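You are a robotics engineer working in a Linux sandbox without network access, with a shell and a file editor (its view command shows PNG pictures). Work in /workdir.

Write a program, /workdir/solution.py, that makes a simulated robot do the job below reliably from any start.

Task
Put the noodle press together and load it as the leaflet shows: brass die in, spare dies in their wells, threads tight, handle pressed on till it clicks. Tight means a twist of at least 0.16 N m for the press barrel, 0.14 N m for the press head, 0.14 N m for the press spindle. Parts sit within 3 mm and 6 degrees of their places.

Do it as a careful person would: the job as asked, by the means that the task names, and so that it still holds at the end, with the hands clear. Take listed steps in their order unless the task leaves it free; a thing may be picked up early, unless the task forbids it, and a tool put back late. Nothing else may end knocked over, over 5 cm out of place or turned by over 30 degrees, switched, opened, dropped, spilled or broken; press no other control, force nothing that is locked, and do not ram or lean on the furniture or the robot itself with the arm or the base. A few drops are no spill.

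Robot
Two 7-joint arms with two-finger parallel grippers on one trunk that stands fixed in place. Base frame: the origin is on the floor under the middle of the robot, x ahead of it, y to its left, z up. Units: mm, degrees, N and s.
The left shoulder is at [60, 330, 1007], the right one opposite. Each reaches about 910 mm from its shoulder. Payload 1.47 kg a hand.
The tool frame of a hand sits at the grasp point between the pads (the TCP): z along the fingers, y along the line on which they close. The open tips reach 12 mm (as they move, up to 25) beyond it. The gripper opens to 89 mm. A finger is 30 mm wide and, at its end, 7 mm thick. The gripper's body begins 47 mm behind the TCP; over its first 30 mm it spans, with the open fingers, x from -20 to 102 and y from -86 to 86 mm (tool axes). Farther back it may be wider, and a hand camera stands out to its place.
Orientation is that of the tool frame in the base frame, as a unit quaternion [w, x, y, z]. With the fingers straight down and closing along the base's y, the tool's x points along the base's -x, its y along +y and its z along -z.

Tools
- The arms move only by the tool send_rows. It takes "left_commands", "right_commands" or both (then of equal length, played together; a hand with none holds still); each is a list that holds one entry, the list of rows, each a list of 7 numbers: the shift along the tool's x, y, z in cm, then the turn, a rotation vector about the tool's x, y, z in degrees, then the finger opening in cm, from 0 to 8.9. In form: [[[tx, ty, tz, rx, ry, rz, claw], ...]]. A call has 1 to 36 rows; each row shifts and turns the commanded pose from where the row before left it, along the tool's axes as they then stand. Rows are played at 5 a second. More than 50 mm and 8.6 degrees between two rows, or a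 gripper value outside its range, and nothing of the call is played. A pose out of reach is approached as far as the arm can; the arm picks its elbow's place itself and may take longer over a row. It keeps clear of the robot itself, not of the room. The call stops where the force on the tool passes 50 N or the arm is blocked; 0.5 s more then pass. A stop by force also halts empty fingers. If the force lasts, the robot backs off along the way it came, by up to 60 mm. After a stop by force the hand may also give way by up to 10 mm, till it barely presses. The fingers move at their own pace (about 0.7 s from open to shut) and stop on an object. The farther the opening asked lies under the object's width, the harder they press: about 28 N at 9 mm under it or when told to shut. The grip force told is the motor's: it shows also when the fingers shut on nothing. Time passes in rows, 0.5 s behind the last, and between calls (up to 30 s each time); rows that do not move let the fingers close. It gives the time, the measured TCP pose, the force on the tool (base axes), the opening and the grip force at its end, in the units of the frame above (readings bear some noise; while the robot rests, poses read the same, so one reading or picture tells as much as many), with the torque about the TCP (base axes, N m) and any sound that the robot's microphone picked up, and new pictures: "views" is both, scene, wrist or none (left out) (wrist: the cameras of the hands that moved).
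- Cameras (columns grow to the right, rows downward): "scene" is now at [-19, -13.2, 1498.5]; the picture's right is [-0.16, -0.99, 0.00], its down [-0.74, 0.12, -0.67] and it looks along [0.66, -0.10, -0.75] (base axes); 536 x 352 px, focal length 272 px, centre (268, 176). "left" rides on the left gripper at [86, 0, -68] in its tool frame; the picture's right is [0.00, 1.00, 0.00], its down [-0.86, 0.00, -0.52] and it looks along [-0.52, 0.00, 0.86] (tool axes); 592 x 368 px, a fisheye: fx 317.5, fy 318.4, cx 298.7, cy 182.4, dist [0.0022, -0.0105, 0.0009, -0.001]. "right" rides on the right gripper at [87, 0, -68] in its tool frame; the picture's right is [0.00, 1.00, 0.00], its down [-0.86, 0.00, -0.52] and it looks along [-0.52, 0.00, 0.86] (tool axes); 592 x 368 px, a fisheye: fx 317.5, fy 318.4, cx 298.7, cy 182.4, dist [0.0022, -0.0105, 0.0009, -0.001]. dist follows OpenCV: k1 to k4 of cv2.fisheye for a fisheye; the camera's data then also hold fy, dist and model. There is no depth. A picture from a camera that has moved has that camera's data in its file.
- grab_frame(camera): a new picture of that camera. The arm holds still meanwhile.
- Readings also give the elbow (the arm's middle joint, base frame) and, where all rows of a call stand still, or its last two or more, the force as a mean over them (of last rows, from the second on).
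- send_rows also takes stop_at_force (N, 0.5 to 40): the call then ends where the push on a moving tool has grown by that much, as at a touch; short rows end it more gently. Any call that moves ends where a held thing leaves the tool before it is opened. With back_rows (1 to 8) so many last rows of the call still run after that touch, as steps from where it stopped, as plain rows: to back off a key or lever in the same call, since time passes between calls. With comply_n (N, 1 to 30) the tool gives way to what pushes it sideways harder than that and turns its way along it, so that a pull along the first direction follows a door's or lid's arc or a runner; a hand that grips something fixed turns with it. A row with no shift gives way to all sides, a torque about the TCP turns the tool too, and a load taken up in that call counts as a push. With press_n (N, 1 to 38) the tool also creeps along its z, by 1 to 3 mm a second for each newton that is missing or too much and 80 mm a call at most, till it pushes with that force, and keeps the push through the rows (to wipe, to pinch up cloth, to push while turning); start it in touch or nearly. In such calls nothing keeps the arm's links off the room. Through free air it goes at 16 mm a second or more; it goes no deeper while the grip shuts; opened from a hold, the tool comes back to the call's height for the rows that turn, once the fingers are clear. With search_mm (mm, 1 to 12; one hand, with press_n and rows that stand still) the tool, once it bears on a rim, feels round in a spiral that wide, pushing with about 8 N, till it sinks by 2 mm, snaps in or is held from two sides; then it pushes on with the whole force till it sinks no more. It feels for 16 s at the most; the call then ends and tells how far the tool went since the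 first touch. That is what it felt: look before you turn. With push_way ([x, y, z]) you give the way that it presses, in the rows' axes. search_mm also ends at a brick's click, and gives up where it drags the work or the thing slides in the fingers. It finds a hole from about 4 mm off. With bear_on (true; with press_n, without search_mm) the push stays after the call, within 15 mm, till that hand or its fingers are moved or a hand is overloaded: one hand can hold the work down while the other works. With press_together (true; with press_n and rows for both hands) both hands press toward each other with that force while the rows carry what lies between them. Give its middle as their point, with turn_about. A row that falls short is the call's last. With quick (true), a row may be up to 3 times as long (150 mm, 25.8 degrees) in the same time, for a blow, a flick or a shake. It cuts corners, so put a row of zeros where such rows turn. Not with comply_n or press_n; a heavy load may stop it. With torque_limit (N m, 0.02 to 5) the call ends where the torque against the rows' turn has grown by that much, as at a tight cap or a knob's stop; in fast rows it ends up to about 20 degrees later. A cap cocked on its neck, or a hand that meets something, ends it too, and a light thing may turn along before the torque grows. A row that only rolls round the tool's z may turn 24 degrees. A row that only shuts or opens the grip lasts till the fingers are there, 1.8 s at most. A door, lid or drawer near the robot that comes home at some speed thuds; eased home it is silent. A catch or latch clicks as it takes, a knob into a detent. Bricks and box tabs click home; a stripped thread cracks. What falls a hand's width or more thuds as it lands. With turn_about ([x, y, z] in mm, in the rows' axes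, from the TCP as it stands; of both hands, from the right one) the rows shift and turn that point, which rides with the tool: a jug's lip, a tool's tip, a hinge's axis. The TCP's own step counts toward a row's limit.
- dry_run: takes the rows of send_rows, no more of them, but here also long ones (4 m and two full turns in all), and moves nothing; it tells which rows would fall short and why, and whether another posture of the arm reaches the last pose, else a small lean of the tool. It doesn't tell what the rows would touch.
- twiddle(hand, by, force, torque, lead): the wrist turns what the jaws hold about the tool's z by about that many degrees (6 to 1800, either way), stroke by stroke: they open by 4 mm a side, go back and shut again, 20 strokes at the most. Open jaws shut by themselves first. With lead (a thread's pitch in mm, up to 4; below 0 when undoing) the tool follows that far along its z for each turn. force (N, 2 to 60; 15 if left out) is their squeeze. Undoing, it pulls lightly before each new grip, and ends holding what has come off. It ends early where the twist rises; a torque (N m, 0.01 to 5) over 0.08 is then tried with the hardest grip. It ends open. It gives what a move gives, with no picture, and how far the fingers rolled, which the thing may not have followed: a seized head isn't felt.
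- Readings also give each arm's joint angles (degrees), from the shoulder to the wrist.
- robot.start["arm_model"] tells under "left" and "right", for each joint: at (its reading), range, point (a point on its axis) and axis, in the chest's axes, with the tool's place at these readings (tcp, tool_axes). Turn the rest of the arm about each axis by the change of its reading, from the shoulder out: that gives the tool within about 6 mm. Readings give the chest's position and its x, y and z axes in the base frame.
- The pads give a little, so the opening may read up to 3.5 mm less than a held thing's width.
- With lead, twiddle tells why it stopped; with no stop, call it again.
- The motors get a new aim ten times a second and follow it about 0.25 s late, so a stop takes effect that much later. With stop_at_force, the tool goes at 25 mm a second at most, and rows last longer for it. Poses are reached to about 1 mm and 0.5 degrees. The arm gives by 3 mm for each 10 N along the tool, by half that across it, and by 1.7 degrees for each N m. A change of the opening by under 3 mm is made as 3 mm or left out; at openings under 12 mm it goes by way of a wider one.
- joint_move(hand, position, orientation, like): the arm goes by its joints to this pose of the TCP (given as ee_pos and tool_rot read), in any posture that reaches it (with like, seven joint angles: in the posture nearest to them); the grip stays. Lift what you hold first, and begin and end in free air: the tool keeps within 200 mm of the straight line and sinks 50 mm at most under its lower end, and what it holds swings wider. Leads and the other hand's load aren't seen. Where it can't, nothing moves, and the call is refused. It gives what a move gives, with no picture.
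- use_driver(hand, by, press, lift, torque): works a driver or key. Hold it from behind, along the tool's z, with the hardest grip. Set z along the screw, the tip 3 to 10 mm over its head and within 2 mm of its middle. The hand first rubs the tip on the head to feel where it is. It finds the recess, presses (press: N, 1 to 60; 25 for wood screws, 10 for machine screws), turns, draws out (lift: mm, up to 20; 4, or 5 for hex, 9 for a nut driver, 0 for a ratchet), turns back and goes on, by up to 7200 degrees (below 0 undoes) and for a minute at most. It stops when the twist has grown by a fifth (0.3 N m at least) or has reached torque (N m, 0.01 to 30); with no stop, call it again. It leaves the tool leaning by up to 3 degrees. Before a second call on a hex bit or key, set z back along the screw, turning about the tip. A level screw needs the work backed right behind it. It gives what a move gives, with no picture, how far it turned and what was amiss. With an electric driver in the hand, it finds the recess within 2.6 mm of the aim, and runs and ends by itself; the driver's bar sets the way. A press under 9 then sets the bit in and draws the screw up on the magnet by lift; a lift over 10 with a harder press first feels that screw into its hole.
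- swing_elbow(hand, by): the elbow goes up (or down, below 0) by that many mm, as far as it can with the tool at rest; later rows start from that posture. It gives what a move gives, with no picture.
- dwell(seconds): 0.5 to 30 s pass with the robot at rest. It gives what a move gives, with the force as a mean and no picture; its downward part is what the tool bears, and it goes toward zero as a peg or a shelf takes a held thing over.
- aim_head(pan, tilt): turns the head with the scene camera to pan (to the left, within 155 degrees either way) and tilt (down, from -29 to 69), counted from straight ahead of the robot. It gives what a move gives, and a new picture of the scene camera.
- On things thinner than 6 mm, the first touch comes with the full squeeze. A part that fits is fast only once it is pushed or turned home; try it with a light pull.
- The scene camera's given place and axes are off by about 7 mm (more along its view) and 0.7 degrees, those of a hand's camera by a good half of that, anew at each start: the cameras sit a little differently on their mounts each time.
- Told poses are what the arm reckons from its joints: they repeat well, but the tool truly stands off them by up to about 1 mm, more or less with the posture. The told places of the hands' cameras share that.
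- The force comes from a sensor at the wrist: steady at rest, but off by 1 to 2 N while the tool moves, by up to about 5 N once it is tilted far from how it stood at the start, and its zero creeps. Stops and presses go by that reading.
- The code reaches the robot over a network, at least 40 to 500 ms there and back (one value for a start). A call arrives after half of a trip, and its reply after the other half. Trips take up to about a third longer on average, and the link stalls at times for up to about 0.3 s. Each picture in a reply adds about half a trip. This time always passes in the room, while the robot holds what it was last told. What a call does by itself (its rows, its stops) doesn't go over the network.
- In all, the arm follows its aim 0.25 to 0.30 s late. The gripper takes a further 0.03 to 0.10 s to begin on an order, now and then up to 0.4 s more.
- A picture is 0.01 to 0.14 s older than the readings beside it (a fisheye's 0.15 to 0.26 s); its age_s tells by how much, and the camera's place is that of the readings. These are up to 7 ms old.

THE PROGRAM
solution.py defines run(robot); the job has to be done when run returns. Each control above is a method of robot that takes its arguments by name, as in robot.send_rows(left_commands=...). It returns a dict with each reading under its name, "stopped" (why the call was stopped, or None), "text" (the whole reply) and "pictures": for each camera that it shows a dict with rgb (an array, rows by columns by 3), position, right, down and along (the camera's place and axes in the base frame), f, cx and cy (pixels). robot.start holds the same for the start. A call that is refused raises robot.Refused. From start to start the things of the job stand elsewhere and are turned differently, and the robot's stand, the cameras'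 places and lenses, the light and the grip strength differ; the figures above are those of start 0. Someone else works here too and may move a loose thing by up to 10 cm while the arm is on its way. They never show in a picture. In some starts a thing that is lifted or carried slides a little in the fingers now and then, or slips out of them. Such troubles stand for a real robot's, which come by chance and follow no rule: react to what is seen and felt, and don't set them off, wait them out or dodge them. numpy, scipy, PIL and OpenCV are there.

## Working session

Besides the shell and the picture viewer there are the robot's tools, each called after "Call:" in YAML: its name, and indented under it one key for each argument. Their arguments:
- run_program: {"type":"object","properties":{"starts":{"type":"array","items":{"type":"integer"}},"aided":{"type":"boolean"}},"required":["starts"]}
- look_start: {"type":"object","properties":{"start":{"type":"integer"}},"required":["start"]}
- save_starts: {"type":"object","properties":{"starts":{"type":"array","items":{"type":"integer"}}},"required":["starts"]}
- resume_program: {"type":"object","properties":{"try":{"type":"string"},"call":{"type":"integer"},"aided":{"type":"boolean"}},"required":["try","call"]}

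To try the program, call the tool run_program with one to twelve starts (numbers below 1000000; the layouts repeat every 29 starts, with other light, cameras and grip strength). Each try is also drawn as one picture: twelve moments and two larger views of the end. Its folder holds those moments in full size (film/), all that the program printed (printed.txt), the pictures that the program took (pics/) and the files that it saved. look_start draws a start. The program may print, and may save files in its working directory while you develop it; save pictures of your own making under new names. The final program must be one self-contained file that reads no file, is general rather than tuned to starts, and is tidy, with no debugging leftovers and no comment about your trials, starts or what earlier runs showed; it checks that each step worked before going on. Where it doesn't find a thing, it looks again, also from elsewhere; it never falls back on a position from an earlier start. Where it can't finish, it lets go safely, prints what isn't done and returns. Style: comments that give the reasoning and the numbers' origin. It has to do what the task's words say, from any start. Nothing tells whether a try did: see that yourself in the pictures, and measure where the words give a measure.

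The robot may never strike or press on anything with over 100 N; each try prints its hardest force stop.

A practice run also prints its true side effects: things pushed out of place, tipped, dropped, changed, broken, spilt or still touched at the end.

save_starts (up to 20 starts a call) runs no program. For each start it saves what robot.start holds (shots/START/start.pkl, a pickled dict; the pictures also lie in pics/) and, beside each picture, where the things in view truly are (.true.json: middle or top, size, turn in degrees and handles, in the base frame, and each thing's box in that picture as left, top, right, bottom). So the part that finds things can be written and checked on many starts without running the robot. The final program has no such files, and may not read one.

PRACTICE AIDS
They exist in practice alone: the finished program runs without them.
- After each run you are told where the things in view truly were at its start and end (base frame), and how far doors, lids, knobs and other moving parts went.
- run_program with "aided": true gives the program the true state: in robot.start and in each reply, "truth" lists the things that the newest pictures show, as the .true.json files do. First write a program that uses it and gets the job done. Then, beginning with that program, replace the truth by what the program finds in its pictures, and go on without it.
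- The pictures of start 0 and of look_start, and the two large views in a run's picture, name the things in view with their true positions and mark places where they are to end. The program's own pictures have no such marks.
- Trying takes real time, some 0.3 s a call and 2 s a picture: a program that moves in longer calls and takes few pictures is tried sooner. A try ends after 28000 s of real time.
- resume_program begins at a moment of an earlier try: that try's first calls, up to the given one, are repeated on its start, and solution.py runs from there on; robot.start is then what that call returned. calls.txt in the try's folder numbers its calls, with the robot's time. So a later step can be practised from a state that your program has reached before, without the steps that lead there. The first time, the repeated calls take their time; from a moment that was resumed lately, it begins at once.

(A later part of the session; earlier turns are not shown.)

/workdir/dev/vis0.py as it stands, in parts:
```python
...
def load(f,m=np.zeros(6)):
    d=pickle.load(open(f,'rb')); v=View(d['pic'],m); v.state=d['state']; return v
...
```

Call:
run_program:
  starts: [25,0,21,18]
  aided: true

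```text
start 25: the program ran to its end; ended at 732 s after 422 calls; force stops 0; side effects: noodle die thick is still touched; picture: runs/025_start25/film.png
truly, at the start (base frame, mm): noodle press stand middle [711.0, -49.0, 765.0], turned -93.0 degrees; brass die middle [552.0, -11.0, 744.0], turned -87.0 degrees; dough roll middle [689.0, -251.0, 757.0], turned -85.0 degrees; press piston middle [531.0, -358.0, 747.0], turned -113.0 degrees; silver die middle [692.0, -330.0, 744.0], turned -78.0 degrees; black die middle [565.0, 88.0, 744.0], turned -90.0 degrees; press barrel middle [704.0, 286.0, 780.0], turned -116.0 degrees; press head middle [787.0, 134.0, 751.0], turned -68.0 degrees; press spindle middle [765.0, -365.0, 773.0], turned -90.0 degrees; press handle middle [858.0, -142.0, 745.0], turned -82.0 degrees
truly, at the end (base frame, mm): noodle press stand middle [660.0, 31.0, 765.0], turned -91.0 degrees; silver die middle [692.0, -330.0, 744.0], turned -78.0 degrees; black die middle [565.0, 88.0, 770.0], turned -90.0 degrees; press barrel middle [660.0, 31.0, 833.0], turned -76.0 degrees; press head middle [660.0, 31.0, 885.0], turned -16.0 degrees; press handle middle [660.0, 31.0, 947.0], turned -169.0 degrees
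SLID [-2.23  0.51 -1.71]
black die: no free way for the left hand

start 0: the program ran to its end; ended at 783 s after 470 calls; force stops 0; side effects: noodle die wide is still touched; picture: runs/025_start0/film.png
truly, at the start (base frame, mm): noodle press stand middle [725.0, -60.0, 765.0], turned -88.0 degrees; brass die middle [622.0, 111.0, 744.0], turned -110.0 degrees; dough roll middle [583.0, -119.0, 757.0], turned -107.0 degrees; press piston middle [604.0, -409.0, 747.0], turned -78.0 degrees; silver die middle [548.0, -282.0, 744.0], turned -118.0 degrees; black die middle [706.0, 161.0, 744.0], turned -52.0 degrees; press barrel middle [748.0, 262.0, 780.0], turned -84.0 degrees; press head middle [834.0, 158.0, 751.0], turned -66.0 degrees; press spindle middle [765.0, -365.0, 773.0], turned -90.0 degrees; press handle middle [696.0, -242.0, 745.0], turned -103.0 degrees
truly, at the end (base frame, mm): noodle press stand middle [725.0, -60.0, 765.0], turned -88.0 degrees; silver die middle [547.0, -282.0, 771.0], turned -118.0 degrees; black die middle [711.0, 10.0, 757.0], turned -66.0 degrees; press barrel middle [725.0, -60.0, 833.0], turned -69.0 degrees; press head middle [725.0, -60.0, 885.0], turned -42.0 degrees; press handle middle [725.0, -60.0, 947.0], turned -165.0 degrees; leaflet middle [972.0, -188.0, 868.0], turned -104.0 degrees
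silver die: no free way for the left hand
silver die: no free way for the right hand

start 21: the program ran to its end; ended at 256 s after 158 calls; force stops 0; side effects: none; picture: runs/025_start21/film.png
truly, at the start (base frame, mm): noodle press stand middle [765.0, -48.0, 765.0], turned -75.0 degrees; brass die middle [539.0, 3.0, 744.0], turned -106.0 degrees; dough roll middle [762.0, -244.0, 757.0], turned -113.0 degrees; press piston middle [607.0, -295.0, 747.0], turned -89.0 degrees; silver die middle [625.0, -190.0, 744.0], turned -77.0 degrees; black die middle [564.0, 93.0, 744.0], turned -89.0 degrees; press barrel middle [649.0, 274.0, 780.0], turned -87.0 degrees; press head middle [646.0, 122.0, 751.0], turned -88.0 degrees; press spindle middle [765.0, -365.0, 773.0], turned -90.0 degrees; press handle middle [696.0, -273.0, 745.0], turned -83.0 degrees
truly, at the end (base frame, mm): noodle press stand middle [765.0, -48.0, 765.0], turned -75.0 degrees; brass die middle [765.0, -49.0, 796.0], turned -119.0 degrees; dough roll middle [765.0, -49.0, 827.0], turned -98.0 degrees; press piston middle [577.0, -9.0, 758.0], turned -125.0 degrees; silver die middle [625.0, -190.0, 744.0], turned -77.0 degrees; black die middle [564.0, 93.0, 744.0], turned -89.0 degrees; press barrel middle [765.0, -48.0, 832.0], turned -70.0 degrees; press head middle [646.0, 122.0, 751.0], turned -88.0 degrees; press spindle middle [765.0, -365.0, 773.0], turned -90.0 degrees; press handle middle [696.0, -273.0, 745.0], turned -83.0 degrees; leaflet middle [985.0, -38.0, 868.0], turned -96.0 degrees
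piston: the right hand did not arrive (stopped in row 12 (right hand): the held thing left the tool; the commanded pose is now the measured one)

start 18: the program ran to its end; ended at 708 s after 369 calls; force stops 0; side effects: noodle die thick is still touched; picture: runs/025_start18/film.png
truly, at the start (base frame, mm): noodle press stand middle [674.0, -42.0, 765.0], turned -96.0 degrees; brass die middle [552.0, 61.0, 744.0], turned -115.0 degrees; dough roll middle [690.0, -243.0, 757.0], turned -94.0 degrees; press piston middle [658.0, -409.0, 747.0], turned -100.0 degrees; silver die middle [620.0, -299.0, 744.0], turned -105.0 degrees; black die middle [591.0, 207.0, 744.0], turned -82.0 degrees; press barrel middle [885.0, 215.0, 780.0], turned -114.0 degrees; press head middle [700.0, 172.0, 751.0], turned -94.0 degrees; press spindle middle [765.0, -365.0, 773.0], turned -90.0 degrees; press handle middle [750.0, -265.0, 745.0], turned -86.0 degrees
truly, at the end (base frame, mm): noodle press stand middle [674.0, -42.0, 765.0], turned -96.0 degrees; silver die middle [620.0, -299.0, 744.0], turned -105.0 degrees; black die middle [591.0, 207.0, 771.0], turned -82.0 degrees; press barrel middle [674.0, -42.0, 833.0], turned -77.0 degrees; press head middle [674.0, -42.0, 885.0], turned -70.0 degrees; press handle middle [674.0, -42.0, 947.0], turned -143.0 degrees
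black die: no free way for the left hand
```

```bash
cd /workdir/runs; cut -c1-200 025_start25/log.txt | grep -v -E "^(stroke|regrip)" | cut -c1-190
```

```text
   v017_l_find_brass_die TRUE [552.0, -11.0, 744.0] yaw -87.0 tilt 0 [735.0, 753.0] 
   v018_r_hover_brass_die TRUE [552.0, -11.0, 744.0] yaw -87.0 tilt 0 [735.0, 753.0] 
gripped brass die t72 r h23 l10 d[-0.3  0.5  0.3] F[ 0.1  0.3 -0.1] Tz0.02 g46.0/27.7 46.0  
   v019_r_gripped_brass_die TRUE [552.0, -12.0, 744.0] yaw -87.0 tilt 0 [735.0, 753.0] 
lifted brass die t74 r h23 l10 d[0. 0. 0.] F[-0.2 -0.1 -2.2] Tz0.0 g46.0/27.6  
   v020_r_lifted_brass_die TRUE [551.0, -11.0, 771.0] yaw -87.0 tilt 0 [762.0, 780.0] true-believed [-0.62 -0.5   0.3 ]
   v021_r_bring_brass_die TRUE [622.0, 6.0, 829.0] yaw -79.0 tilt 1 [820.0, 838.0] true-believed [ 0.13 -1.35 -0.01]
   v022_r_over_brass_die TRUE [660.0, 30.0, 809.0] yaw -79.0 tilt 0 [800.0, 819.0] true-believed [-0.17 -1.54 -0.49]
lowered brass die t83 r h31 l10 d[-0.27  0.58 -0.54] F[-0.8  2.1 -2.8] Tz-0.01 g46.0/28.4 54.492  
   v023_r_done_brass_die TRUE [660.0, 31.0, 796.0] yaw -79.0 tilt 0 [787.0, 805.0] 
   v024_l_find_barrel TRUE [704.0, 286.0, 780.0] yaw -116.0 tilt 0 [735.0, 825.0] 
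   v025_l_hover_barrel TRUE [704.0, 286.0, 780.0] yaw -116.0 tilt 0 [735.0, 825.0] 
gripped barrel t100 l h-4 l10 d[-0.38 -0.04  0.19] F[ 0.2 -0.2 -0.2] Tz0.0 g54.0/28.2 54.0  
   v026_l_gripped_barrel TRUE [704.0, 286.0, 780.0] yaw -116.0 tilt 0 [735.0, 825.0] 
lifted barrel t103 l h-4 l10 d[0. 0. 0.] F[ 0.3 -0.1 -2. ] Tz0.01 g54.0/27.3  
   v027_l_lifted_barrel TRUE [704.0, 286.0, 830.0] yaw -116.0 tilt 0 [784.0, 875.0] true-believed [-0.2  -0.36  0.7 ]
   v028_l_bring_barrel TRUE [623.0, 5.0, 864.0] yaw -77.0 tilt 0 [818.0, 909.0] true-believed [ 0.18 -0.52 -0.4 ]
   v029_l_over_barrel TRUE [660.0, 31.0, 845.0] yaw -77.0 tilt 0 [800.0, 891.0] true-believed [-0.12 -0.12 -0.9 ]
lowered barrel t110 l h33 l10 d[0. 0. 0.] F[-2.1  1.4 -0.8] Tz-0.01 g54.0/27.2 59.3 stopped in row 6 (left hand): the force on the tool changed by as much 
tight barrel t189 l h15 l10 d[-0.27  0.15  0.19] F[ 1.2 -1.  -0.4] Tz0.52 g54.0/27.9 [0.21 0.23 0.28 0.52]  
   v030_l_done_barrel TRUE [660.0, 31.0, 832.0] yaw -76.0 tilt 0 [787.0, 877.0] 
   v031_r_find_dough TRUE [689.0, -251.0, 757.0] yaw -85.0 tilt 0 [735.0, 779.0] 
   v032_r_hover_dough TRUE [689.0, -251.0, 757.0] yaw -85.0 tilt 0 [735.0, 779.0] 
gripped dough t207 r h7 l10 d[0.26 0.1  1.01] F[ 0.2 -0.1  1. ] Tz0.0 g38.8/1.9 38.8  
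   v033_r_gripped_dough TRUE [690.0, -252.0, 757.0] yaw -86.0 tilt 0 [735.0, 779.0] 
lifted dough t209 r h7 l10 d[0. 0. 0.] F[ 0.  -0.2 -0.7] Tz-0.01 g38.8/2.1  
   v034_r_lifted_dough TRUE [689.0, -252.0, 789.0] yaw -86.0 tilt 0 [767.0, 811.0] true-believed [ 0.74 -1.38  0.2 ]
   v035_r_bring_dough TRUE [621.0, 6.0, 924.0] yaw -61.0 tilt 1 [901.0, 946.0] true-believed [ 0.45 -0.85  0.6 ]
   v036_r_over_dough TRUE [661.0, 31.0, 905.0] yaw -61.0 tilt 0 [883.0, 928.0] true-believed [ 0.95 -0.07 -0.2 ]
lowered dough t219 r h31 l10 d[ 0.56  0.49 -0.17] F[-0.3  0.1 -0.7] Tz0.0 g38.8/2.1 120.805  
   v037_r_done_dough TRUE [658.0, 33.0, 827.0] yaw -70.0 tilt 0 [805.0, 849.0] 
   v038_r_find_piston TRUE [531.0, -358.0, 747.0] yaw -113.0 tilt 0 [735.0, 759.0] 
   v039_r_hover_piston TRUE [531.0, -358.0, 747.0] yaw -113.0 tilt 0 [735.0, 759.0] 
gripped piston t232 r h-3 l10 d[ 0.2 -0.1  0.3] F[-0.1 -0.3 -0.1] Tz0.0 g45.6/28.4 45.6  
   v040_r_gripped_piston TRUE [531.0, -358.0, 747.0] yaw -112.0 tilt 0 [735.0, 759.0] 
lifted piston t233 r h-3 l10 d[0. 0. 0.] F[-0.2 -0.2 -0.5] Tz-0.01 g45.6/27.5  
   v041_r_lifted_piston TRUE [531.0, -359.0, 775.0] yaw -112.0 tilt 0 [762.0, 787.0] true-believed [ 0.16 -0.9   0.5 ]
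   v042_r_bring_piston TRUE [620.0, 7.0, 915.0] yaw -78.0 tilt 0 [903.0, 927.0] true-believed [-0.04 -0.59  0.1 ]
   v043_r_over_piston TRUE [661.0, 30.0, 895.0] yaw -78.0 tilt 1 [883.0, 908.0] true-believed [ 0.69 -0.54 -0.  ]
lowered piston t242 r h31 l10 d[ 0.42  0.28 -0.07] F[-0.2  0.1  0. ] Tz-0.01 g45.6/27.8 132.898  
   v044_r_done_piston TRUE [660.0, 31.0, 861.0] yaw -77.0 tilt 0 [849.0, 873.0] 
   v045_l_find_head TRUE [787.0, 134.0, 751.0] yaw -68.0 tilt 0 [735.0, 767.0] 
   v046_l_hover_head TRUE [787.0, 134.0, 751.0] yaw -68.0 tilt 0 [735.0, 767.0] 
gripped head t259 l h-15 l13 d[ 0.   0.2 -0.1] F[-0.2  0.  -0.5] Tz0.01 g33.6/27.4 33.6  
   v047_l_gripped_head TRUE [787.0, 134.0, 751.0] yaw -68.0 tilt 0 [735.0, 768.0] 
lifted head t260 l h-15 l13 d[0. 0. 0.] F[ 0.  -0.2 -1.1] Tz0.0 g33.6/27.5  
   v048_l_lifted_head TRUE [787.0, 134.0, 783.0] yaw -68.0 tilt 1 [766.0, 799.0] true-believed [-0.1  -0.03  0.71]
   v049_l_bring_head TRUE [621.0, 6.0, 918.0] yaw -20.0 tilt 0 [902.0, 934.0] true-believed [-0.31 -0.82  0.3 ]
   v050_l_over_head TRUE [660.0, 31.0, 899.0] yaw -19.0 tilt 0 [883.0, 916.0] true-believed [ 0.09 -0.29 -0.29]
lowered head t270 l h34 l13 d[0. 0. 0.] F[ 0.  -0.2  0.1] Tz0.02 g33.2/27.3 139.489 stopped in row 8 (left hand): the force on the tool changed by as much 
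tight head t351 l h14 l13 d[-0.81  0.21 -0.3 ] F[-1.5  2.5 -0.1] Tz0.32 g34.0/27.8 [0.2  0.22 0.24 0.31]  
   v051_l_done_head TRUE [660.0, 31.0, 885.0] yaw -16.0 tilt 0 [868.0, 901.0] 
   v052_r_find_spindle TRUE [765.0, -365.0, 773.0] yaw -90.0 tilt 0 [735.0, 811.0] 
   v053_r_hover_spindle TRUE [765.0, -365.0, 773.0] yaw -90.0 tilt 0 [735.0, 811.0] 
gripped spindle t367 r h-3 l10 d[-0.3  0.   0.4] F[-0.4 -0.8  0.4] Tz0.02 g22.0/27.3 22.0  
   v054_r_gripped_spindle TRUE [765.0, -366.0, 773.0] yaw -90.0 tilt 1 [735.0, 811.0] 
lifted spindle t369 r h-3 l10 d[0. 0. 0.] F[-0.3 -0.2 -0.7] Tz0.01 g22.0/28.5  
   v055_r_lifted_spindle TRUE [765.0, -365.0, 816.0] yaw -90.0 tilt 1 [777.0, 854.0] true-believed [-0.18 -0.25  0.3 ]
   v056_r_bring_spindle TRUE [645.0, -14.0, 964.0] yaw -16.0 tilt 2 [926.0, 1003.0] true-believed [-0.38 -1.31 -0.6 ]
   v057_r_over_spindle TRUE [660.0, 30.0, 944.0] yaw -16.0 tilt 1 [906.0, 983.0] true-believed [-0.28 -0.61 -0.7 ]
lowered spindle t379 r h71 l10 d[0. 0. 0.] F[0.5 2.7 0.4] Tz0.0 g21.6/28.3 158.203 stopped in row 10 (right hand): the force on the tool changed by as mu 
tight spindle t628 r h2 l10 d[-0.6   0.53 -0.19] F[-2.9  1.9  0.7] Tz0.28 g22.0/27.6 [0.03 0.02 0.02 0.02 0.02 0.01 0.03 0.06 0.1  0.23 0.24 0.19 0.23 0.27]  
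   v058_r_done_spindle TRUE [660.0, 31.0, 911.0] yaw -75.0 tilt 0 [873.0, 949.0] 
   v059_r_find_handle TRUE [858.0, -142.0, 745.0] yaw -82.0 tilt 0 [735.0, 755.0] 
   v060_r_hover_handle TRUE [858.0, -142.0, 745.0] yaw -82.0 tilt 0 [735.0, 755.0] 
gripped handle t644 r h58 l49 d[0.22 0.22 1.4 ] F[1.2 0.3 3.5] Tz-0.03 g26.0/28.0 26.0  
   v061_r_gripped_handle TRUE [857.0, -144.0, 745.0] yaw -103.0 tilt 0 [735.0, 755.0] 
lifted handle t646 r h58 l49 d[0. 0. 0.] F[-0.5 -0.4  0.3] Tz-0.04 g26.0/27.7  
   v062_r_lifted_handle TRUE [857.0, -144.0, 776.0] yaw -103.0 tilt 0 [766.0, 786.0] true-believed [-0.64 -2.18  0.33]
   v063_r_bring_handle TRUE [654.0, -16.0, 982.0] yaw -78.0 tilt 0 [972.0, 992.0] true-believed [ 0.18 -2.79 -0.55]
   v064_r_over_handle TRUE [661.0, 31.0, 965.0] yaw -78.0 tilt 0 [955.0, 976.0] true-believed [ 0.6  -0.01 -0.16]
lowered handle t655 r h83 l49 d[0. 0. 0.] F[0.1 0.3 0. ] Tz0.01 g26.0/27.9 211.473 stopped in row 9 (right hand): the force on the tool changed by as muc 
feel handle t656 r h79 l49 d[0.12 0.2  3.16] F[-2.3 -0.7  4.3] Tz0.03 g26.0/28.3 211.697 0.011  
feel handle t658 r h75 l50 d[-0.2  -0.14  3.06] F[-3.3 -1.3  4. ] Tz0.01 g26.0/27.5 211.616 -0.013  
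feel handle t659 r h71 l49 d[-0.22 -0.12  2.96] F[-3.4 -1.7  4.6] Tz0.04 g26.0/27.9 211.507 0.015  
feel handle t660 r h67 l49 d[-0.16 -0.05  3.16] F[-3.6 -1.7  4.2] Tz0.02 g26.0/28.1 211.674 -0.006  
feel handle t661 r h63 l49 d[-0.31 -0.02  3.26] F[-3.9 -1.2  4.8] Tz-0.01 g26.0/28.0 211.8 -0.037  
feel handle t662 r h59 l49 d[-0.42 -0.1   3.22] F[-3.4 -1.3  4. ] Tz0.01 g26.0/27.6 211.699 -0.01  
feel handle t664 r h55 l49 d[-0.36  0.18  2.95] F[-3.5 -1.2  4.2] Tz0.03 g26.0/27.2 211.492 0.012  
feel handle t665 r h51 l49 d[-0.47  0.64  3.15] F[-3.2 -0.3  4. ] Tz-0.01 g26.0/28.3 211.695 -0.028  
feel handle t666 r h47 l50 d[-0.22  0.6   3.15] F[-3.4 -1.1  4.2] Tz-0.01 g26.0/27.4 211.713 -0.023  
feel handle t667 r h43 l49 d[-0.21  0.62  3.05] F[-3.  -0.1  4.1] Tz0.03 g26.0/28.1 211.58 0.015  
feel handle t668 r h39 l49 d[-0.13  0.61  2.95] F[-3.4 -0.6  4. ] Tz0.02 g26.0/28.1 211.486 0.011  
feel handle t670 r h35 l50 d[0.05 0.62 3.01] F[-2.8  0.3  4. ] Tz0.0 g26.0/27.7 211.513 -0.012  
feel handle t671 r h31 l49 d[-0.05  0.54  2.81] F[-1.9  0.1  4.1] Tz0.04 g26.0/27.8 211.29 0.036  
feel handle t672 r h27 l50 d[0.16 0.41 2.74] F[-3.4 -0.7  4.3] Tz0.03 g26.0/28.2 211.312 0.026  
feel handle t673 r h23 l49 d[0.33 0.27 2.84] F[-2.  -0.2  4.1] Tz0.04 g26.0/27.8 211.376 0.038  
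feel handle t674 r h19 l50 d[0.2  0.03 2.54] F[-4.2 -0.8  4.1] Tz0.05 g26.0/27.7 211.113 0.049  
feel handle t676 r h15 l49 d[-0.14  0.64  2.6 ] F[-4.1 -1.   4.9] Tz0.06 g26.0/27.8 211.062 0.062  
feel handle t677 r h11 l49 d[0.24 0.27 2.7 ] F[-3.6 -1.   4.4] Tz0.09 g26.0/28.0 211.158 0.096  
feel handle t678 r h7 l49 d[-0.03 -0.12  2.4 ] F[-1.9 -0.4  3.5] Tz0.09 g26.0/27.6 210.874 0.092  
feel handle t679 r h3 l49 d[-0.1  -0.32  2.23] F[-1.8 -0.5  2.9] Tz0.07 g26.0/27.9 210.775 0.071  
feel handle t680 r h-1 l49 d[-0.17  0.28  1.63] F[-3.7 -0.5  3.6] Tz0.03 g26.0/28.3 210.155 0.038  
feel handle t682 r h-5 l49 d[0.02 0.08 1.63] F[-4.  -0.9  3.7] Tz0.08 g26.0/27.3 210.208 0.094  
feel handle t683 r h-9 l49 d[-0.22 -0.21  1.59] F[-1.1 -0.1  3.4] Tz0.09 g26.0/27.6 210.095 0.093  
feel handle t684 r h-13 l49 d[ 0.07 -0.    1.59] F[-3.6 -1.   4.2] Tz0.12 g26.0/27.8 210.039 0.139  
feel handle t685 r h-17 l49 d[-0.09  0.01  1.79] F[-3.8 -0.7  3.7] Tz0.06 g26.0/28.3 210.199 0.077  
feel handle t686 r h-21 l49 d[-0.35  0.06  1.92] F[-3.4 -1.3  3.9] Tz0.11 g26.0/27.8 210.442 0.134  
lowered handle t688 r h-21 l49 d[0. 0. 0.] F[-3.7 -0.9  2.2] Tz0.12 g26.0/27.9 210.144 stopped in row 5 (right hand): the force on the tool changed by as muc 
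   v065_r_done_handle TRUE [660.0, 27.0, 954.0] yaw -170.0 tilt 26 [938.0, 969.0] 
touch handle t696 r h31 l10 d[0. 0. 0.] F[0.1 0.  1.5] Tz0.0 g0.0/21.4 [ 0.06 -0.1   8.04] stopped in row 6 (right hand): the force on the tool changed by as muc 
push handle t697 r h31 l10 d[-0.02  0.17  3.04] F[0.  0.3 4.2] Tz0.01 g0.0/20.8  
push handle t698 r h31 l10 d[-0.1   0.37  5.98] F[-0.6  0.1  7.7] Tz-0.01 g0.0/21.4  
push handle t700 r h31 l10 d[0.11 0.27 8.96] F[-1.   0.5 10.7] Tz-0.03 g0.0/21.2  
push handle t701 r h31 l11 d[ 0.32  0.31 11.84] F[-1.3  0.5 14. ] Tz-0.03 g0.0/21.2  
push handle t703 r h31 l11 d[ 0.41  0.3  14.83] F[ 0.1  0.8 16.3] Tz-0.02 g0.0/21.5  
push handle t704 r h31 l11 d[ 0.1   1.76 17.06] F[-1.8  2.2 20.1] Tz-0.01 g0.0/20.9  
push handle t706 r h31 l10 d[ 0.39  0.63 11.07] F[-1.9 -0.1 13.2] Tz-0.02 g0.0/22.0  snap
   v066_l_find_black_die TRUE [565.0, 88.0, 744.0] yaw -90.0 tilt 0 [735.0, 753.0] 
   v067_l_hover_black_die TRUE [565.0, 88.0, 744.0] yaw -90.0 tilt 0 [735.0, 753.0] 
gripped black die t730 l h-175 l-25 d[-0.32 -0.27  0.93] F[0.1 0.2 2.5] Tz0.01 g45.6/27.9 45.6  
   v068_l_gripped_black_die TRUE [565.0, 88.0, 744.0] yaw -90.0 tilt 0 [735.0, 753.0] 
lifted black die t732 l h-175 l-25 d[0. 0. 0.] F[ 0.2 -0.3 -0.9] Tz0.02 g45.6/27.5  
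   v069_l_lifted_black_die TRUE [565.0, 88.0, 770.0] yaw -90.0 tilt 0 [761.0, 779.0] true-believed [ 0.2  -0.24 -0.5 ]
trouble black die t732 l h-175 l-25 d[0. 0. 0.] F[ 0.2 -0.3 -0.9] Tz0.02 g45.6/27.5  
   v070_l_trouble_black_die TRUE [565.0, 88.0, 770.0] yaw -90.0 tilt 0 [761.0, 779.0] true-believed [ 0.2  -0.24 -0.5 ]
```

View /workdir/runs/025_start25/film.png

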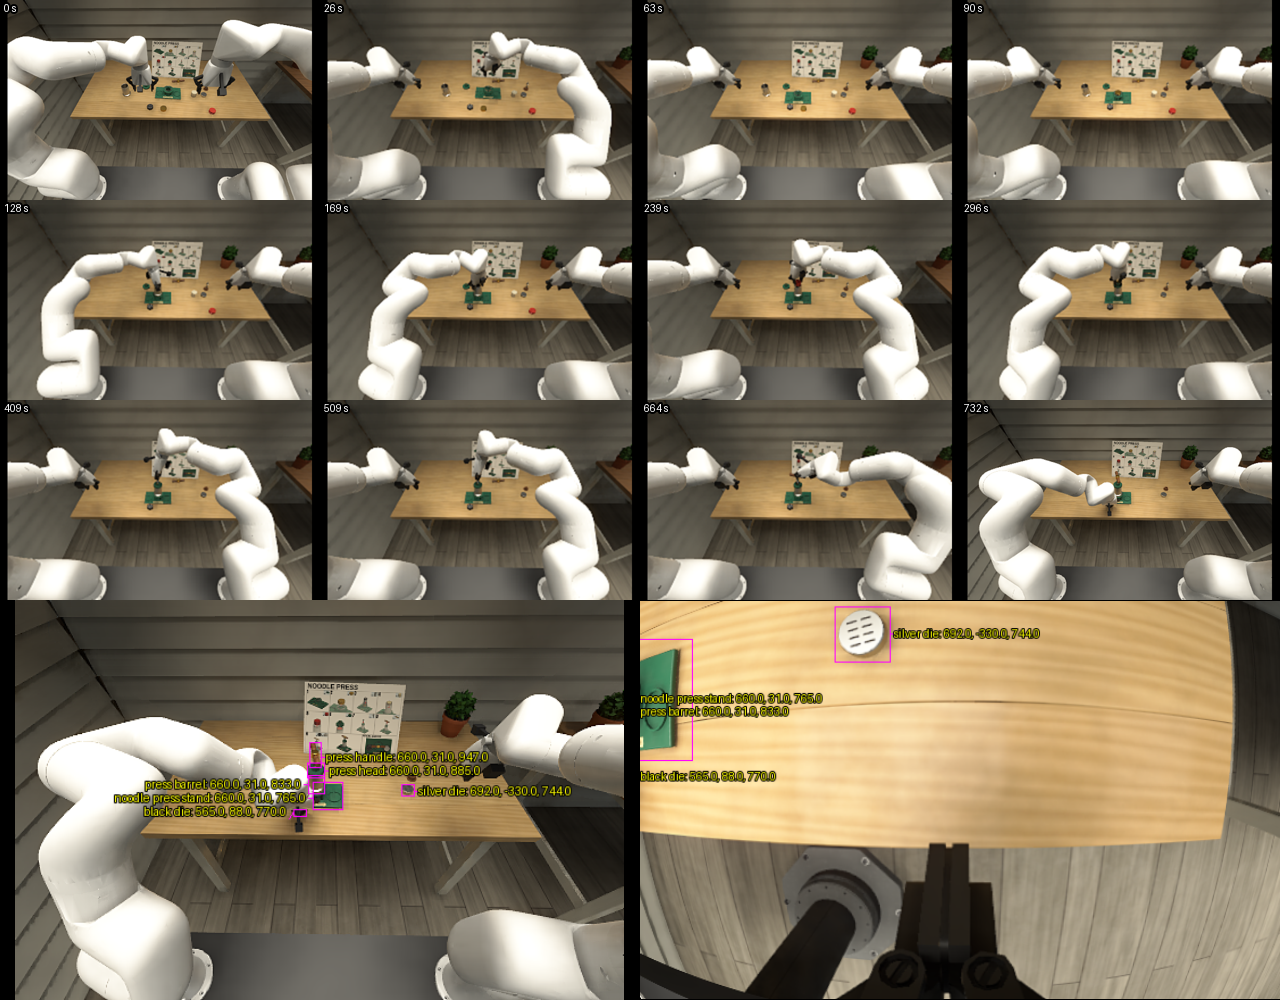

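```bash
cd /workdir/runs; python3 - <<'E'
import pickle,glob
for r in ('025_start25','025_start0','025_start21','025_start18','016_start25','016_start0'):
    last={}
    for f in sorted(glob.glob(r+'/v*.pkl')):
        d=pickle.load(open(f,'rb'))
        for n,t in d['truth'].items():
            c=t['centre']
            if n in last and max(abs(a-b) for a,b in zip(c,last[n][0]))>4 and n not in d['tag'] and not (d['hold'] and d['hold'][0]==n): print(r,n,last[n],'->',c,f[-30:])
            last[n]=(c,f.split('/')[1][:12])
E
for s in 0 18; do echo == $s; grep -E "^(lowered|tight|touch|push|feel|trouble)|done|bring" 025_start$s/log.txt | cut -c1-170; done; echo == 21; tail -8 025_start21/log.txt | cut -c1-200; tail -5 025_start21/calls.txt | cut -c1-300
```

```text
025_start25 stand ([711.0, -49.0, 765.0], 'v008_r_calib') -> [678.0, 2.0, 765.0] 5_start25/v009_r_calibrate.pkl
025_start25 stand ([678.0, 2.0, 765.0], 'v009_r_calib') -> [660.0, 31.0, 765.0] 5_start25/v010_r_calibrate.pkl
025_start25 handle ([660.0, 27.0, 954.0], 'v065_r_done_') -> [660.0, 31.0, 947.0] rt25/v066_l_find_black_die.pkl
025_start18 handle ([673.0, -39.0, 954.0], 'v065_r_done_') -> [674.0, -42.0, 947.0] rt18/v066_l_find_black_die.pkl
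== 0
   v021_l_bring_brass_die TRUE [688.0, -37.0, 829.0] yaw -115.0 tilt 0 [820.0, 838.0] true-believed [ 0.81  0.2  -0.4 ]
lowered brass die t77 l h-30 l16 d[-0.27 -0.09 -0.14] F[-0.3  0.1 -2.5] Tz0.03 g45.6/27.9 54.902  
   v023_l_done_brass_die TRUE [725.0, -59.0, 796.0] yaw -114.0 tilt 0 [787.0, 805.0] 
   v028_l_bring_barrel TRUE [680.0, -66.0, 864.0] yaw -69.0 tilt 1 [818.0, 909.0] true-believed [0.52 0.97 0.5 ]
lowered barrel t102 l h9 l25 d[0. 0. 0.] F[-0.6  0.1 -2.6] Tz0.03 g52.8/28.1 58.209 stopped in row 7 (left hand): the force on the tool changed by as much 
tight barrel t196 l h-5 l25 d[-0.26 -0.47  0.07] F[ 0.8 -2.4 -0.7] Tz0.45 g54.0/28.3 [0.25 0.28 0.44]  
   v030_l_done_barrel TRUE [725.0, -60.0, 832.0] yaw -69.0 tilt 0 [787.0, 877.0] 
   v035_r_bring_dough TRUE [685.0, -77.0, 923.0] yaw -107.0 tilt 0 [901.0, 945.0] true-believed [ 1.3   0.41 -0.3 ]
lowered dough t227 r h22 l11 d[-0.17 -0.18  0.25] F[ 0.2  0.3 -0.4] Tz-0.01 g38.8/2.1 121.201  
   v037_r_done_dough TRUE [727.0, -59.0, 827.0] yaw -107.0 tilt 0 [805.0, 849.0] 
   v042_r_bring_piston TRUE [683.0, -77.0, 915.0] yaw -48.0 tilt 1 [902.0, 927.0] true-believed [0.6  0.29 0.2 ]
lowered piston t254 r h22 l10 d[ 0.14 -0.07  0.03] F[0.  0.3 0.3] Tz0.0 g45.6/28.3 132.995  
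   v044_r_done_piston TRUE [726.0, -60.0, 861.0] yaw -49.0 tilt 0 [849.0, 873.0] 
   v049_l_bring_head TRUE [680.0, -67.0, 918.0] yaw -43.0 tilt 0 [902.0, 935.0] true-believed [ 0.23  0.74 -0.1 ]
lowered head t284 l h9 l25 d[0. 0. 0.] F[-0.8  0.4 -0.7] Tz0.01 g33.6/28.1 139.429 stopped in row 8 (left hand): the force on the tool changed by as much 
tight head t379 l h-5 l25 d[ 0.75 -0.48  0.49] F[ 1.1 -2.8 -0.8] Tz0.46 g33.6/27.9 [0.22 0.27 0.47]  
   v051_l_done_head TRUE [725.0, -60.0, 885.0] yaw -42.0 tilt 0 [868.0, 901.0] 
   v056_r_bring_spindle TRUE [705.0, -100.0, 964.0] yaw -23.0 tilt 1 [926.0, 1003.0] true-believed [ 0.46  0.08 -0.44]
lowered spindle t410 r h62 l16 d[0. 0. 0.] F[-0.8 -0.1  0. ] Tz0.03 g21.6/27.5 158.094 stopped in row 12 (right hand): the force on the tool changed by as mu 
tight spindle t660 r h-7 l16 d[ 0.05  0.6  -0.05] F[0.2 1.  0.6] Tz0.19 g22.0/28.4 [ 0.02  0.01  0.04  0.04  0.04  0.11  0.17  0.1   0.02  0.01 -0.01  0.03  0.21  0.19]  
   v058_r_done_spindle TRUE [725.0, -60.0, 911.0] yaw -81.0 tilt 0 [873.0, 949.0] 
   v063_r_bring_handle TRUE [711.0, -102.0, 984.0] yaw -105.0 tilt 0 [973.0, 994.0] true-believed [0.03 0.14 0.5 ]
lowered handle t686 r h74 l19 d[0. 0. 0.] F[ 0.5 -0.3  1. ] Tz0.01 g26.0/28.2 211.803 stopped in row 9 (right hand): the force on the tool changed by as muc 
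feel handle t687 r h70 l19 d[-0.25  0.22  3.11] F[-0.7 -0.7  3.9] Tz0.01 g26.0/28.0 211.912 0.01  
feel handle t688 r h66 l19 d[-0.17  0.15  3.11] F[-0.6 -0.8  4.5] Tz0.01 g26.0/27.9 211.915 0.01  
feel handle t689 r h62 l19 d[-0.38  0.27  3.21] F[-0.6 -1.2  4.3] Tz0.02 g26.0/28.1 212.019 0.02  
feel handle t690 r h58 l19 d[-0.21  0.38  3.21] F[-0.5 -0.2  4. ] Tz0.01 g26.0/28.2 212.0 0.009  
feel handle t692 r h54 l19 d[-0.42  0.52  3.21] F[-0.4 -1.   4.8] Tz0.0 g26.0/27.7 212.011 0.002  
feel handle t693 r h50 l19 d[-0.26  0.31  3.21] F[-0.1 -0.4  3.7] Tz0.0 g26.0/27.6 212.011 0.001  
feel handle t694 r h46 l19 d[-0.41  0.58  3.21] F[-0.6 -0.2  4. ] Tz0.01 g26.0/27.7 212.008 0.01  
feel handle t695 r h42 l19 d[-0.36  0.44  3.21] F[-0.6 -0.4  4.6] Tz0.0 g26.0/27.8 212.01 0.0  
feel handle t696 r h38 l19 d[-0.33  0.39  3.21] F[-0.2 -0.6  4.1] Tz0.01 g26.0/27.8 212.019 0.011  
feel handle t698 r h34 l19 d[-0.31  0.63  3.01] F[-0.4 -0.2  3.8] Tz0.0 g26.0/28.3 211.802 0.001  
feel handle t699 r h30 l19 d[-0.25  0.75  3.01] F[-0.5 -0.3  3.4] Tz0.01 g26.0/28.2 211.805 0.01  
feel handle t700 r h26 l19 d[-0.35  0.78  2.91] F[-0.4 -0.3  3.3] Tz-0.01 g26.0/28.7 211.709 -0.009  
feel handle t701 r h22 l19 d[-0.26  0.7   2.71] F[-0.1 -0.2  3.6] Tz-0.01 g26.0/27.5 211.504 -0.009  
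feel handle t702 r h18 l19 d[-0.29  0.61  2.51] F[-0.6 -0.4  3.5] Tz-0.02 g26.0/28.4 211.31 -0.019  
feel handle t704 r h14 l19 d[-0.71  0.49 -0.93] F[ 0.   0.4 -0.7] Tz0.0 g26.0/27.3 207.897 -0.001  
lowered handle t706 r h14 l19 d[-0.61  0.69  3.51] F[-0.8  0.   4.4] Tz-0.02 g26.0/27.8 202.508  
   v065_r_done_handle TRUE [725.0, -60.0, 948.0] yaw -165.0 tilt 0 [938.0, 958.0] 
touch handle t714 r h22 l14 d[0. 0. 0.] F[-0.1  0.4  0.9] Tz-0.02 g0.0/21.7 [-0.05 -0.16  1.65] stopped in row 11 (right hand): the force on the tool changed by as mu 
push handle t715 r h22 l14 d[-0.19 -0.22  2.38] F[0.1 0.2 3.5] Tz0.0 g0.0/21.3  
push handle t717 r h22 l14 d[-0.13 -0.13  5.27] F[-1.1 -0.4  7.6] Tz0.0 g0.0/22.1  
push handle t718 r h22 l14 d[0.21 0.01 8.25] F[-1.9 -0.9  9.1] Tz0.0 g0.0/21.8  
push handle t720 r h22 l15 d[ 0.54  0.12 11.29] F[-1.3 -0.8 11.9] Tz-0.01 g0.0/21.8  
push handle t721 r h22 l15 d[ 0.84  0.29 14.2 ] F[-0.6  0.2 15.2] Tz-0.01 g0.0/21.7  
push handle t722 r h22 l15 d[ 1.12  0.35 17.23] F[-2.2 -1.4 18. ] Tz0.0 g0.0/22.3  
push handle t724 r h22 l15 d[ 1.61  0.64 20.21] F[-0.8 -0.7 20. ] Tz0.0 g0.0/22.8  
push handle t725 r h22 l16 d[ 1.82  0.88 23.2 ] F[-1.5 -1.  22.8] Tz0.0 g0.0/21.5  
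push handle t726 r h22 l16 d[ 2.11  1.05 26.11] F[-1.2 -0.1 25.5] Tz0.0 g0.0/22.0  
push handle t728 r h22 l16 d[ 2.5   0.99 29.1 ] F[-0.8 -0.4 28.1] Tz0.0 g0.0/21.9  
push handle t729 r h22 l16 d[ 2.65  1.   31.96] F[-2.2 -1.1 31.6] Tz-0.01 g0.0/22.1  snap
   v070_l_bring_black_die TRUE [711.0, 11.0, 783.0] yaw -66.0 tilt 0 [774.0, 792.0] true-believed [ 0.58  0.21 -0.22]
lowered black die t760 l h92 l-25 d[0. 0. 0.] F[ 0.3 -0.9 -1.1] Tz0.0 g46.1/28.0 14.782 stopped in row 7 (left hand): the force on the tool changed by as much 
   v072_l_done_black_die TRUE [711.0, 10.0, 757.0] yaw -66.0 tilt 0 [748.0, 766.0] 
trouble silver die t762 l h92 l-25 d[0. 0. 0.] F[ 0.1 -0.7 -0.6] Tz0.02 g57.5/0.0  
trouble silver die t783 r h-94 l-25 d[0. 0. 0.] F[ 0.5 -0.1 -0.4] Tz0.03 g46.1/28.0  
== 18
   v021_l_bring_brass_die TRUE [636.0, -18.0, 829.0] yaw -117.0 tilt 0 [820.0, 838.0] true-believed [0.04 0.13 0.4 ]
lowered brass die t82 l h-31 l10 d[ 0.15 -0.22 -0.14] F[ 0.2 -0.1 -2.2] Tz-0.01 g46.1/27.7 54.897  
   v023_l_done_brass_die TRUE [674.0, -42.0, 796.0] yaw -117.0 tilt 0 [787.0, 805.0] 
   v028_l_bring_barrel TRUE [634.0, -64.0, 864.0] yaw -77.0 tilt 1 [818.0, 909.0] true-believed [ 0.13 -0.2   0.36]
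lowered barrel t110 l h29 l34 d[0. 0. 0.] F[-0.6 -0.3 -0.1] Tz-0.03 g53.8/27.7 58.197 stopped in row 7 (left hand): the force on the tool changed by as much 
tight barrel t188 l h25 l34 d[0.2  0.01 0.09] F[ 1.3 -1.6 -0.2] Tz0.43 g52.8/28.1 [0.44]  
   v030_l_done_barrel TRUE [674.0, -42.0, 832.0] yaw -77.0 tilt 0 [787.0, 877.0] 
   v035_r_bring_dough TRUE [632.0, -61.0, 923.0] yaw -77.0 tilt 0 [901.0, 945.0] true-believed [-0.09 -0.49 -0.3 ]
lowered dough t218 r h25 l10 d[ 0.29 -0.18 -0.27] F[ 0.3 -0.2 -0.6] Tz0.03 g38.7/1.8 120.708  
   v037_r_done_dough TRUE [675.0, -43.0, 827.0] yaw -74.0 tilt 0 [805.0, 849.0] 
   v042_r_bring_piston TRUE [632.0, -61.0, 914.0] yaw -68.0 tilt 0 [902.0, 926.0] true-believed [-0.01 -0.01  0.39]
lowered piston t243 r h25 l9 d[0.72 0.11 0.59] F[ 0.5 -0.3 -0.3] Tz0.04 g45.4/28.1 133.595  
   v044_r_done_piston TRUE [674.0, -41.0, 861.0] yaw -68.0 tilt 0 [849.0, 873.0] 
   v049_l_bring_head TRUE [630.0, -50.0, 918.0] yaw -71.0 tilt 0 [901.0, 934.0] true-believed [-0.29  0.04  0.21]
lowered head t270 l h9 l10 d[0. 0. 0.] F[-0.1 -0.2  0.2] Tz0.0 g33.3/27.8 139.51 stopped in row 9 (left hand): the force on the tool changed by as much 
tight head t370 l h-11 l10 d[-1.01  0.06  0.27] F[ 0.3 -0.2 -1.4] Tz0.25 g33.9/27.7 [0.19 0.25 0.23 0.29]  
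   v051_l_done_head TRUE [674.0, -42.0, 885.0] yaw -70.0 tilt 0 [868.0, 901.0] 
   v056_r_bring_spindle TRUE [671.0, -86.0, 963.0] yaw -2.0 tilt 0 [925.0, 1001.0] true-believed [ 0.44 -0.08 -0.37]
lowered spindle t404 r h85 l10 d[0. 0. 0.] F[0.5 0.  0.2] Tz0.03 g22.1/28.2 158.007 stopped in row 11 (right hand): the force on the tool changed by as mu 
tight spindle t638 r h15 l10 d[0.01 0.03 0.28] F[ 0.8  0.8 -0.2] Tz0.11 g22.1/28.1 [0.26 0.15 0.06 0.16 0.19 0.1  0.1  0.14 0.14 0.1  0.1  0.16 0.11 0.08]  
   v058_r_done_spindle TRUE [674.0, -42.0, 911.0] yaw -53.0 tilt 0 [873.0, 949.0] 
   v063_r_bring_handle TRUE [665.0, -85.0, 983.0] yaw -103.0 tilt 0 [973.0, 994.0] true-believed [ 0.29  0.15 -0.59]
lowered handle t666 r h77 l11 d[0. 0. 0.] F[ 0.  -0.2 -0.7] Tz0.03 g25.9/27.7 212.705 stopped in row 7 (right hand): the force on the tool changed by as muc 
feel handle t667 r h73 l10 d[ 0.04 -0.01  2.18] F[0.9 0.9 2.7] Tz0.03 g25.9/27.6 211.897 0.031  
feel handle t668 r h69 l11 d[ 0.14 -0.04  2.08] F[0.  0.2 2.6] Tz0.04 g25.9/28.3 211.801 0.04  
feel handle t669 r h65 l11 d[ 0.03 -0.08  1.98] F[ 0.4 -0.3  2.4] Tz0.03 g25.9/27.4 211.703 0.031  
feel handle t671 r h61 l10 d[ 0.12 -0.02  1.88] F[0.5 0.6 2.8] Tz0.02 g25.9/28.0 211.6 0.02  
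feel handle t672 r h57 l10 d[ 0.11 -0.07  1.78] F[0.4 0.  2.6] Tz0.02 g25.9/28.2 211.499 0.02  
feel handle t673 r h53 l11 d[-0.11 -0.22  1.48] F[0.6 0.1 2.8] Tz0.04 g25.9/28.1 211.203 0.041  
lowered handle t675 r h53 l11 d[0. 0. 0.] F[0.3 0.2 1.6] Tz0.04 g25.9/28.1 211.203 stopped in row 5 (right hand): the force on the tool changed by as muc 
   v065_r_done_handle TRUE [673.0, -39.0, 954.0] yaw -144.0 tilt 22 [938.0, 970.0] 
touch handle t682 r h25 l8 d[0. 0. 0.] F[ 0.3 -0.1  0.2] Tz0.03 g0.0/21.5 [ 0.36 -0.33  8.79] stopped in row 5 (right hand): the force on the tool changed by as muc 
push handle t684 r h25 l8 d[0.14 0.07 2.53] F[ 0.2 -0.1  2.9] Tz0.03 g0.0/21.9  
push handle t685 r h25 l8 d[ 0.77 -0.65  5.05] F[ 0.3 -0.9  4.9] Tz0.04 g0.0/22.5  
push handle t686 r h25 l8 d[ 1.24 -1.54  7.19] F[ 1.5 -1.3  7.5] Tz0.04 g0.0/22.2  
push handle t688 r h25 l8 d[-0.08  0.16  2.01] F[ 0.5 -0.2  3.8] Tz0.05 g0.0/22.4  snap
trouble black die t707 l h97 l-25 d[0. 0. 0.] F[ 0.3  0.1 -1.6] Tz-0.08 g46.1/27.8  
== 21
   v039_r_hover_piston TRUE [607.0, -295.0, 747.0] yaw -89.0 tilt 0 [735.0, 759.0] 
gripped piston t249 r h3 l16 d[0.  0.1 0.2] F[-0.4  0.2  0.1] Tz-0.01 g45.5/28.0 45.5  
   v040_r_gripped_piston TRUE [607.0, -295.0, 747.0] yaw -89.0 tilt 0 [735.0, 759.0] 
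lifted piston t251 r h4 l16 d[0. 0. 0.] F[-0.6  0.  -0.4] Tz-0.01 g45.5/27.7  
   v041_r_lifted_piston TRUE [607.0, -295.0, 775.0] yaw -89.0 tilt 1 [763.0, 787.0] true-believed [-0.19 -0.15 -0.01]
trouble piston t254 r h22 l16 d[0. 0. 0.] F[-0.4  0.3  0.1] Tz-0.02 g0.0/21.5 stopped in row 12 (right hand): the held thing left the tool; the comm thud
   v042_r_trouble_piston TRUE [576.0, -11.0, 758.0] yaw -125.0 tilt 90 [729.0, 787.0] true-believed [-147.27   54.04 -154.7 ]
   v043_r_after_piston TRUE [577.0, -9.0, 758.0] yaw -125.0 tilt 90 [730.0, 785.0] 
154 251.3 s grab_frame
155 254.3 s send_rows
156 254.3 s grab_frame
157 256.0 s send_rows
158 256.1 s grab_frame
```

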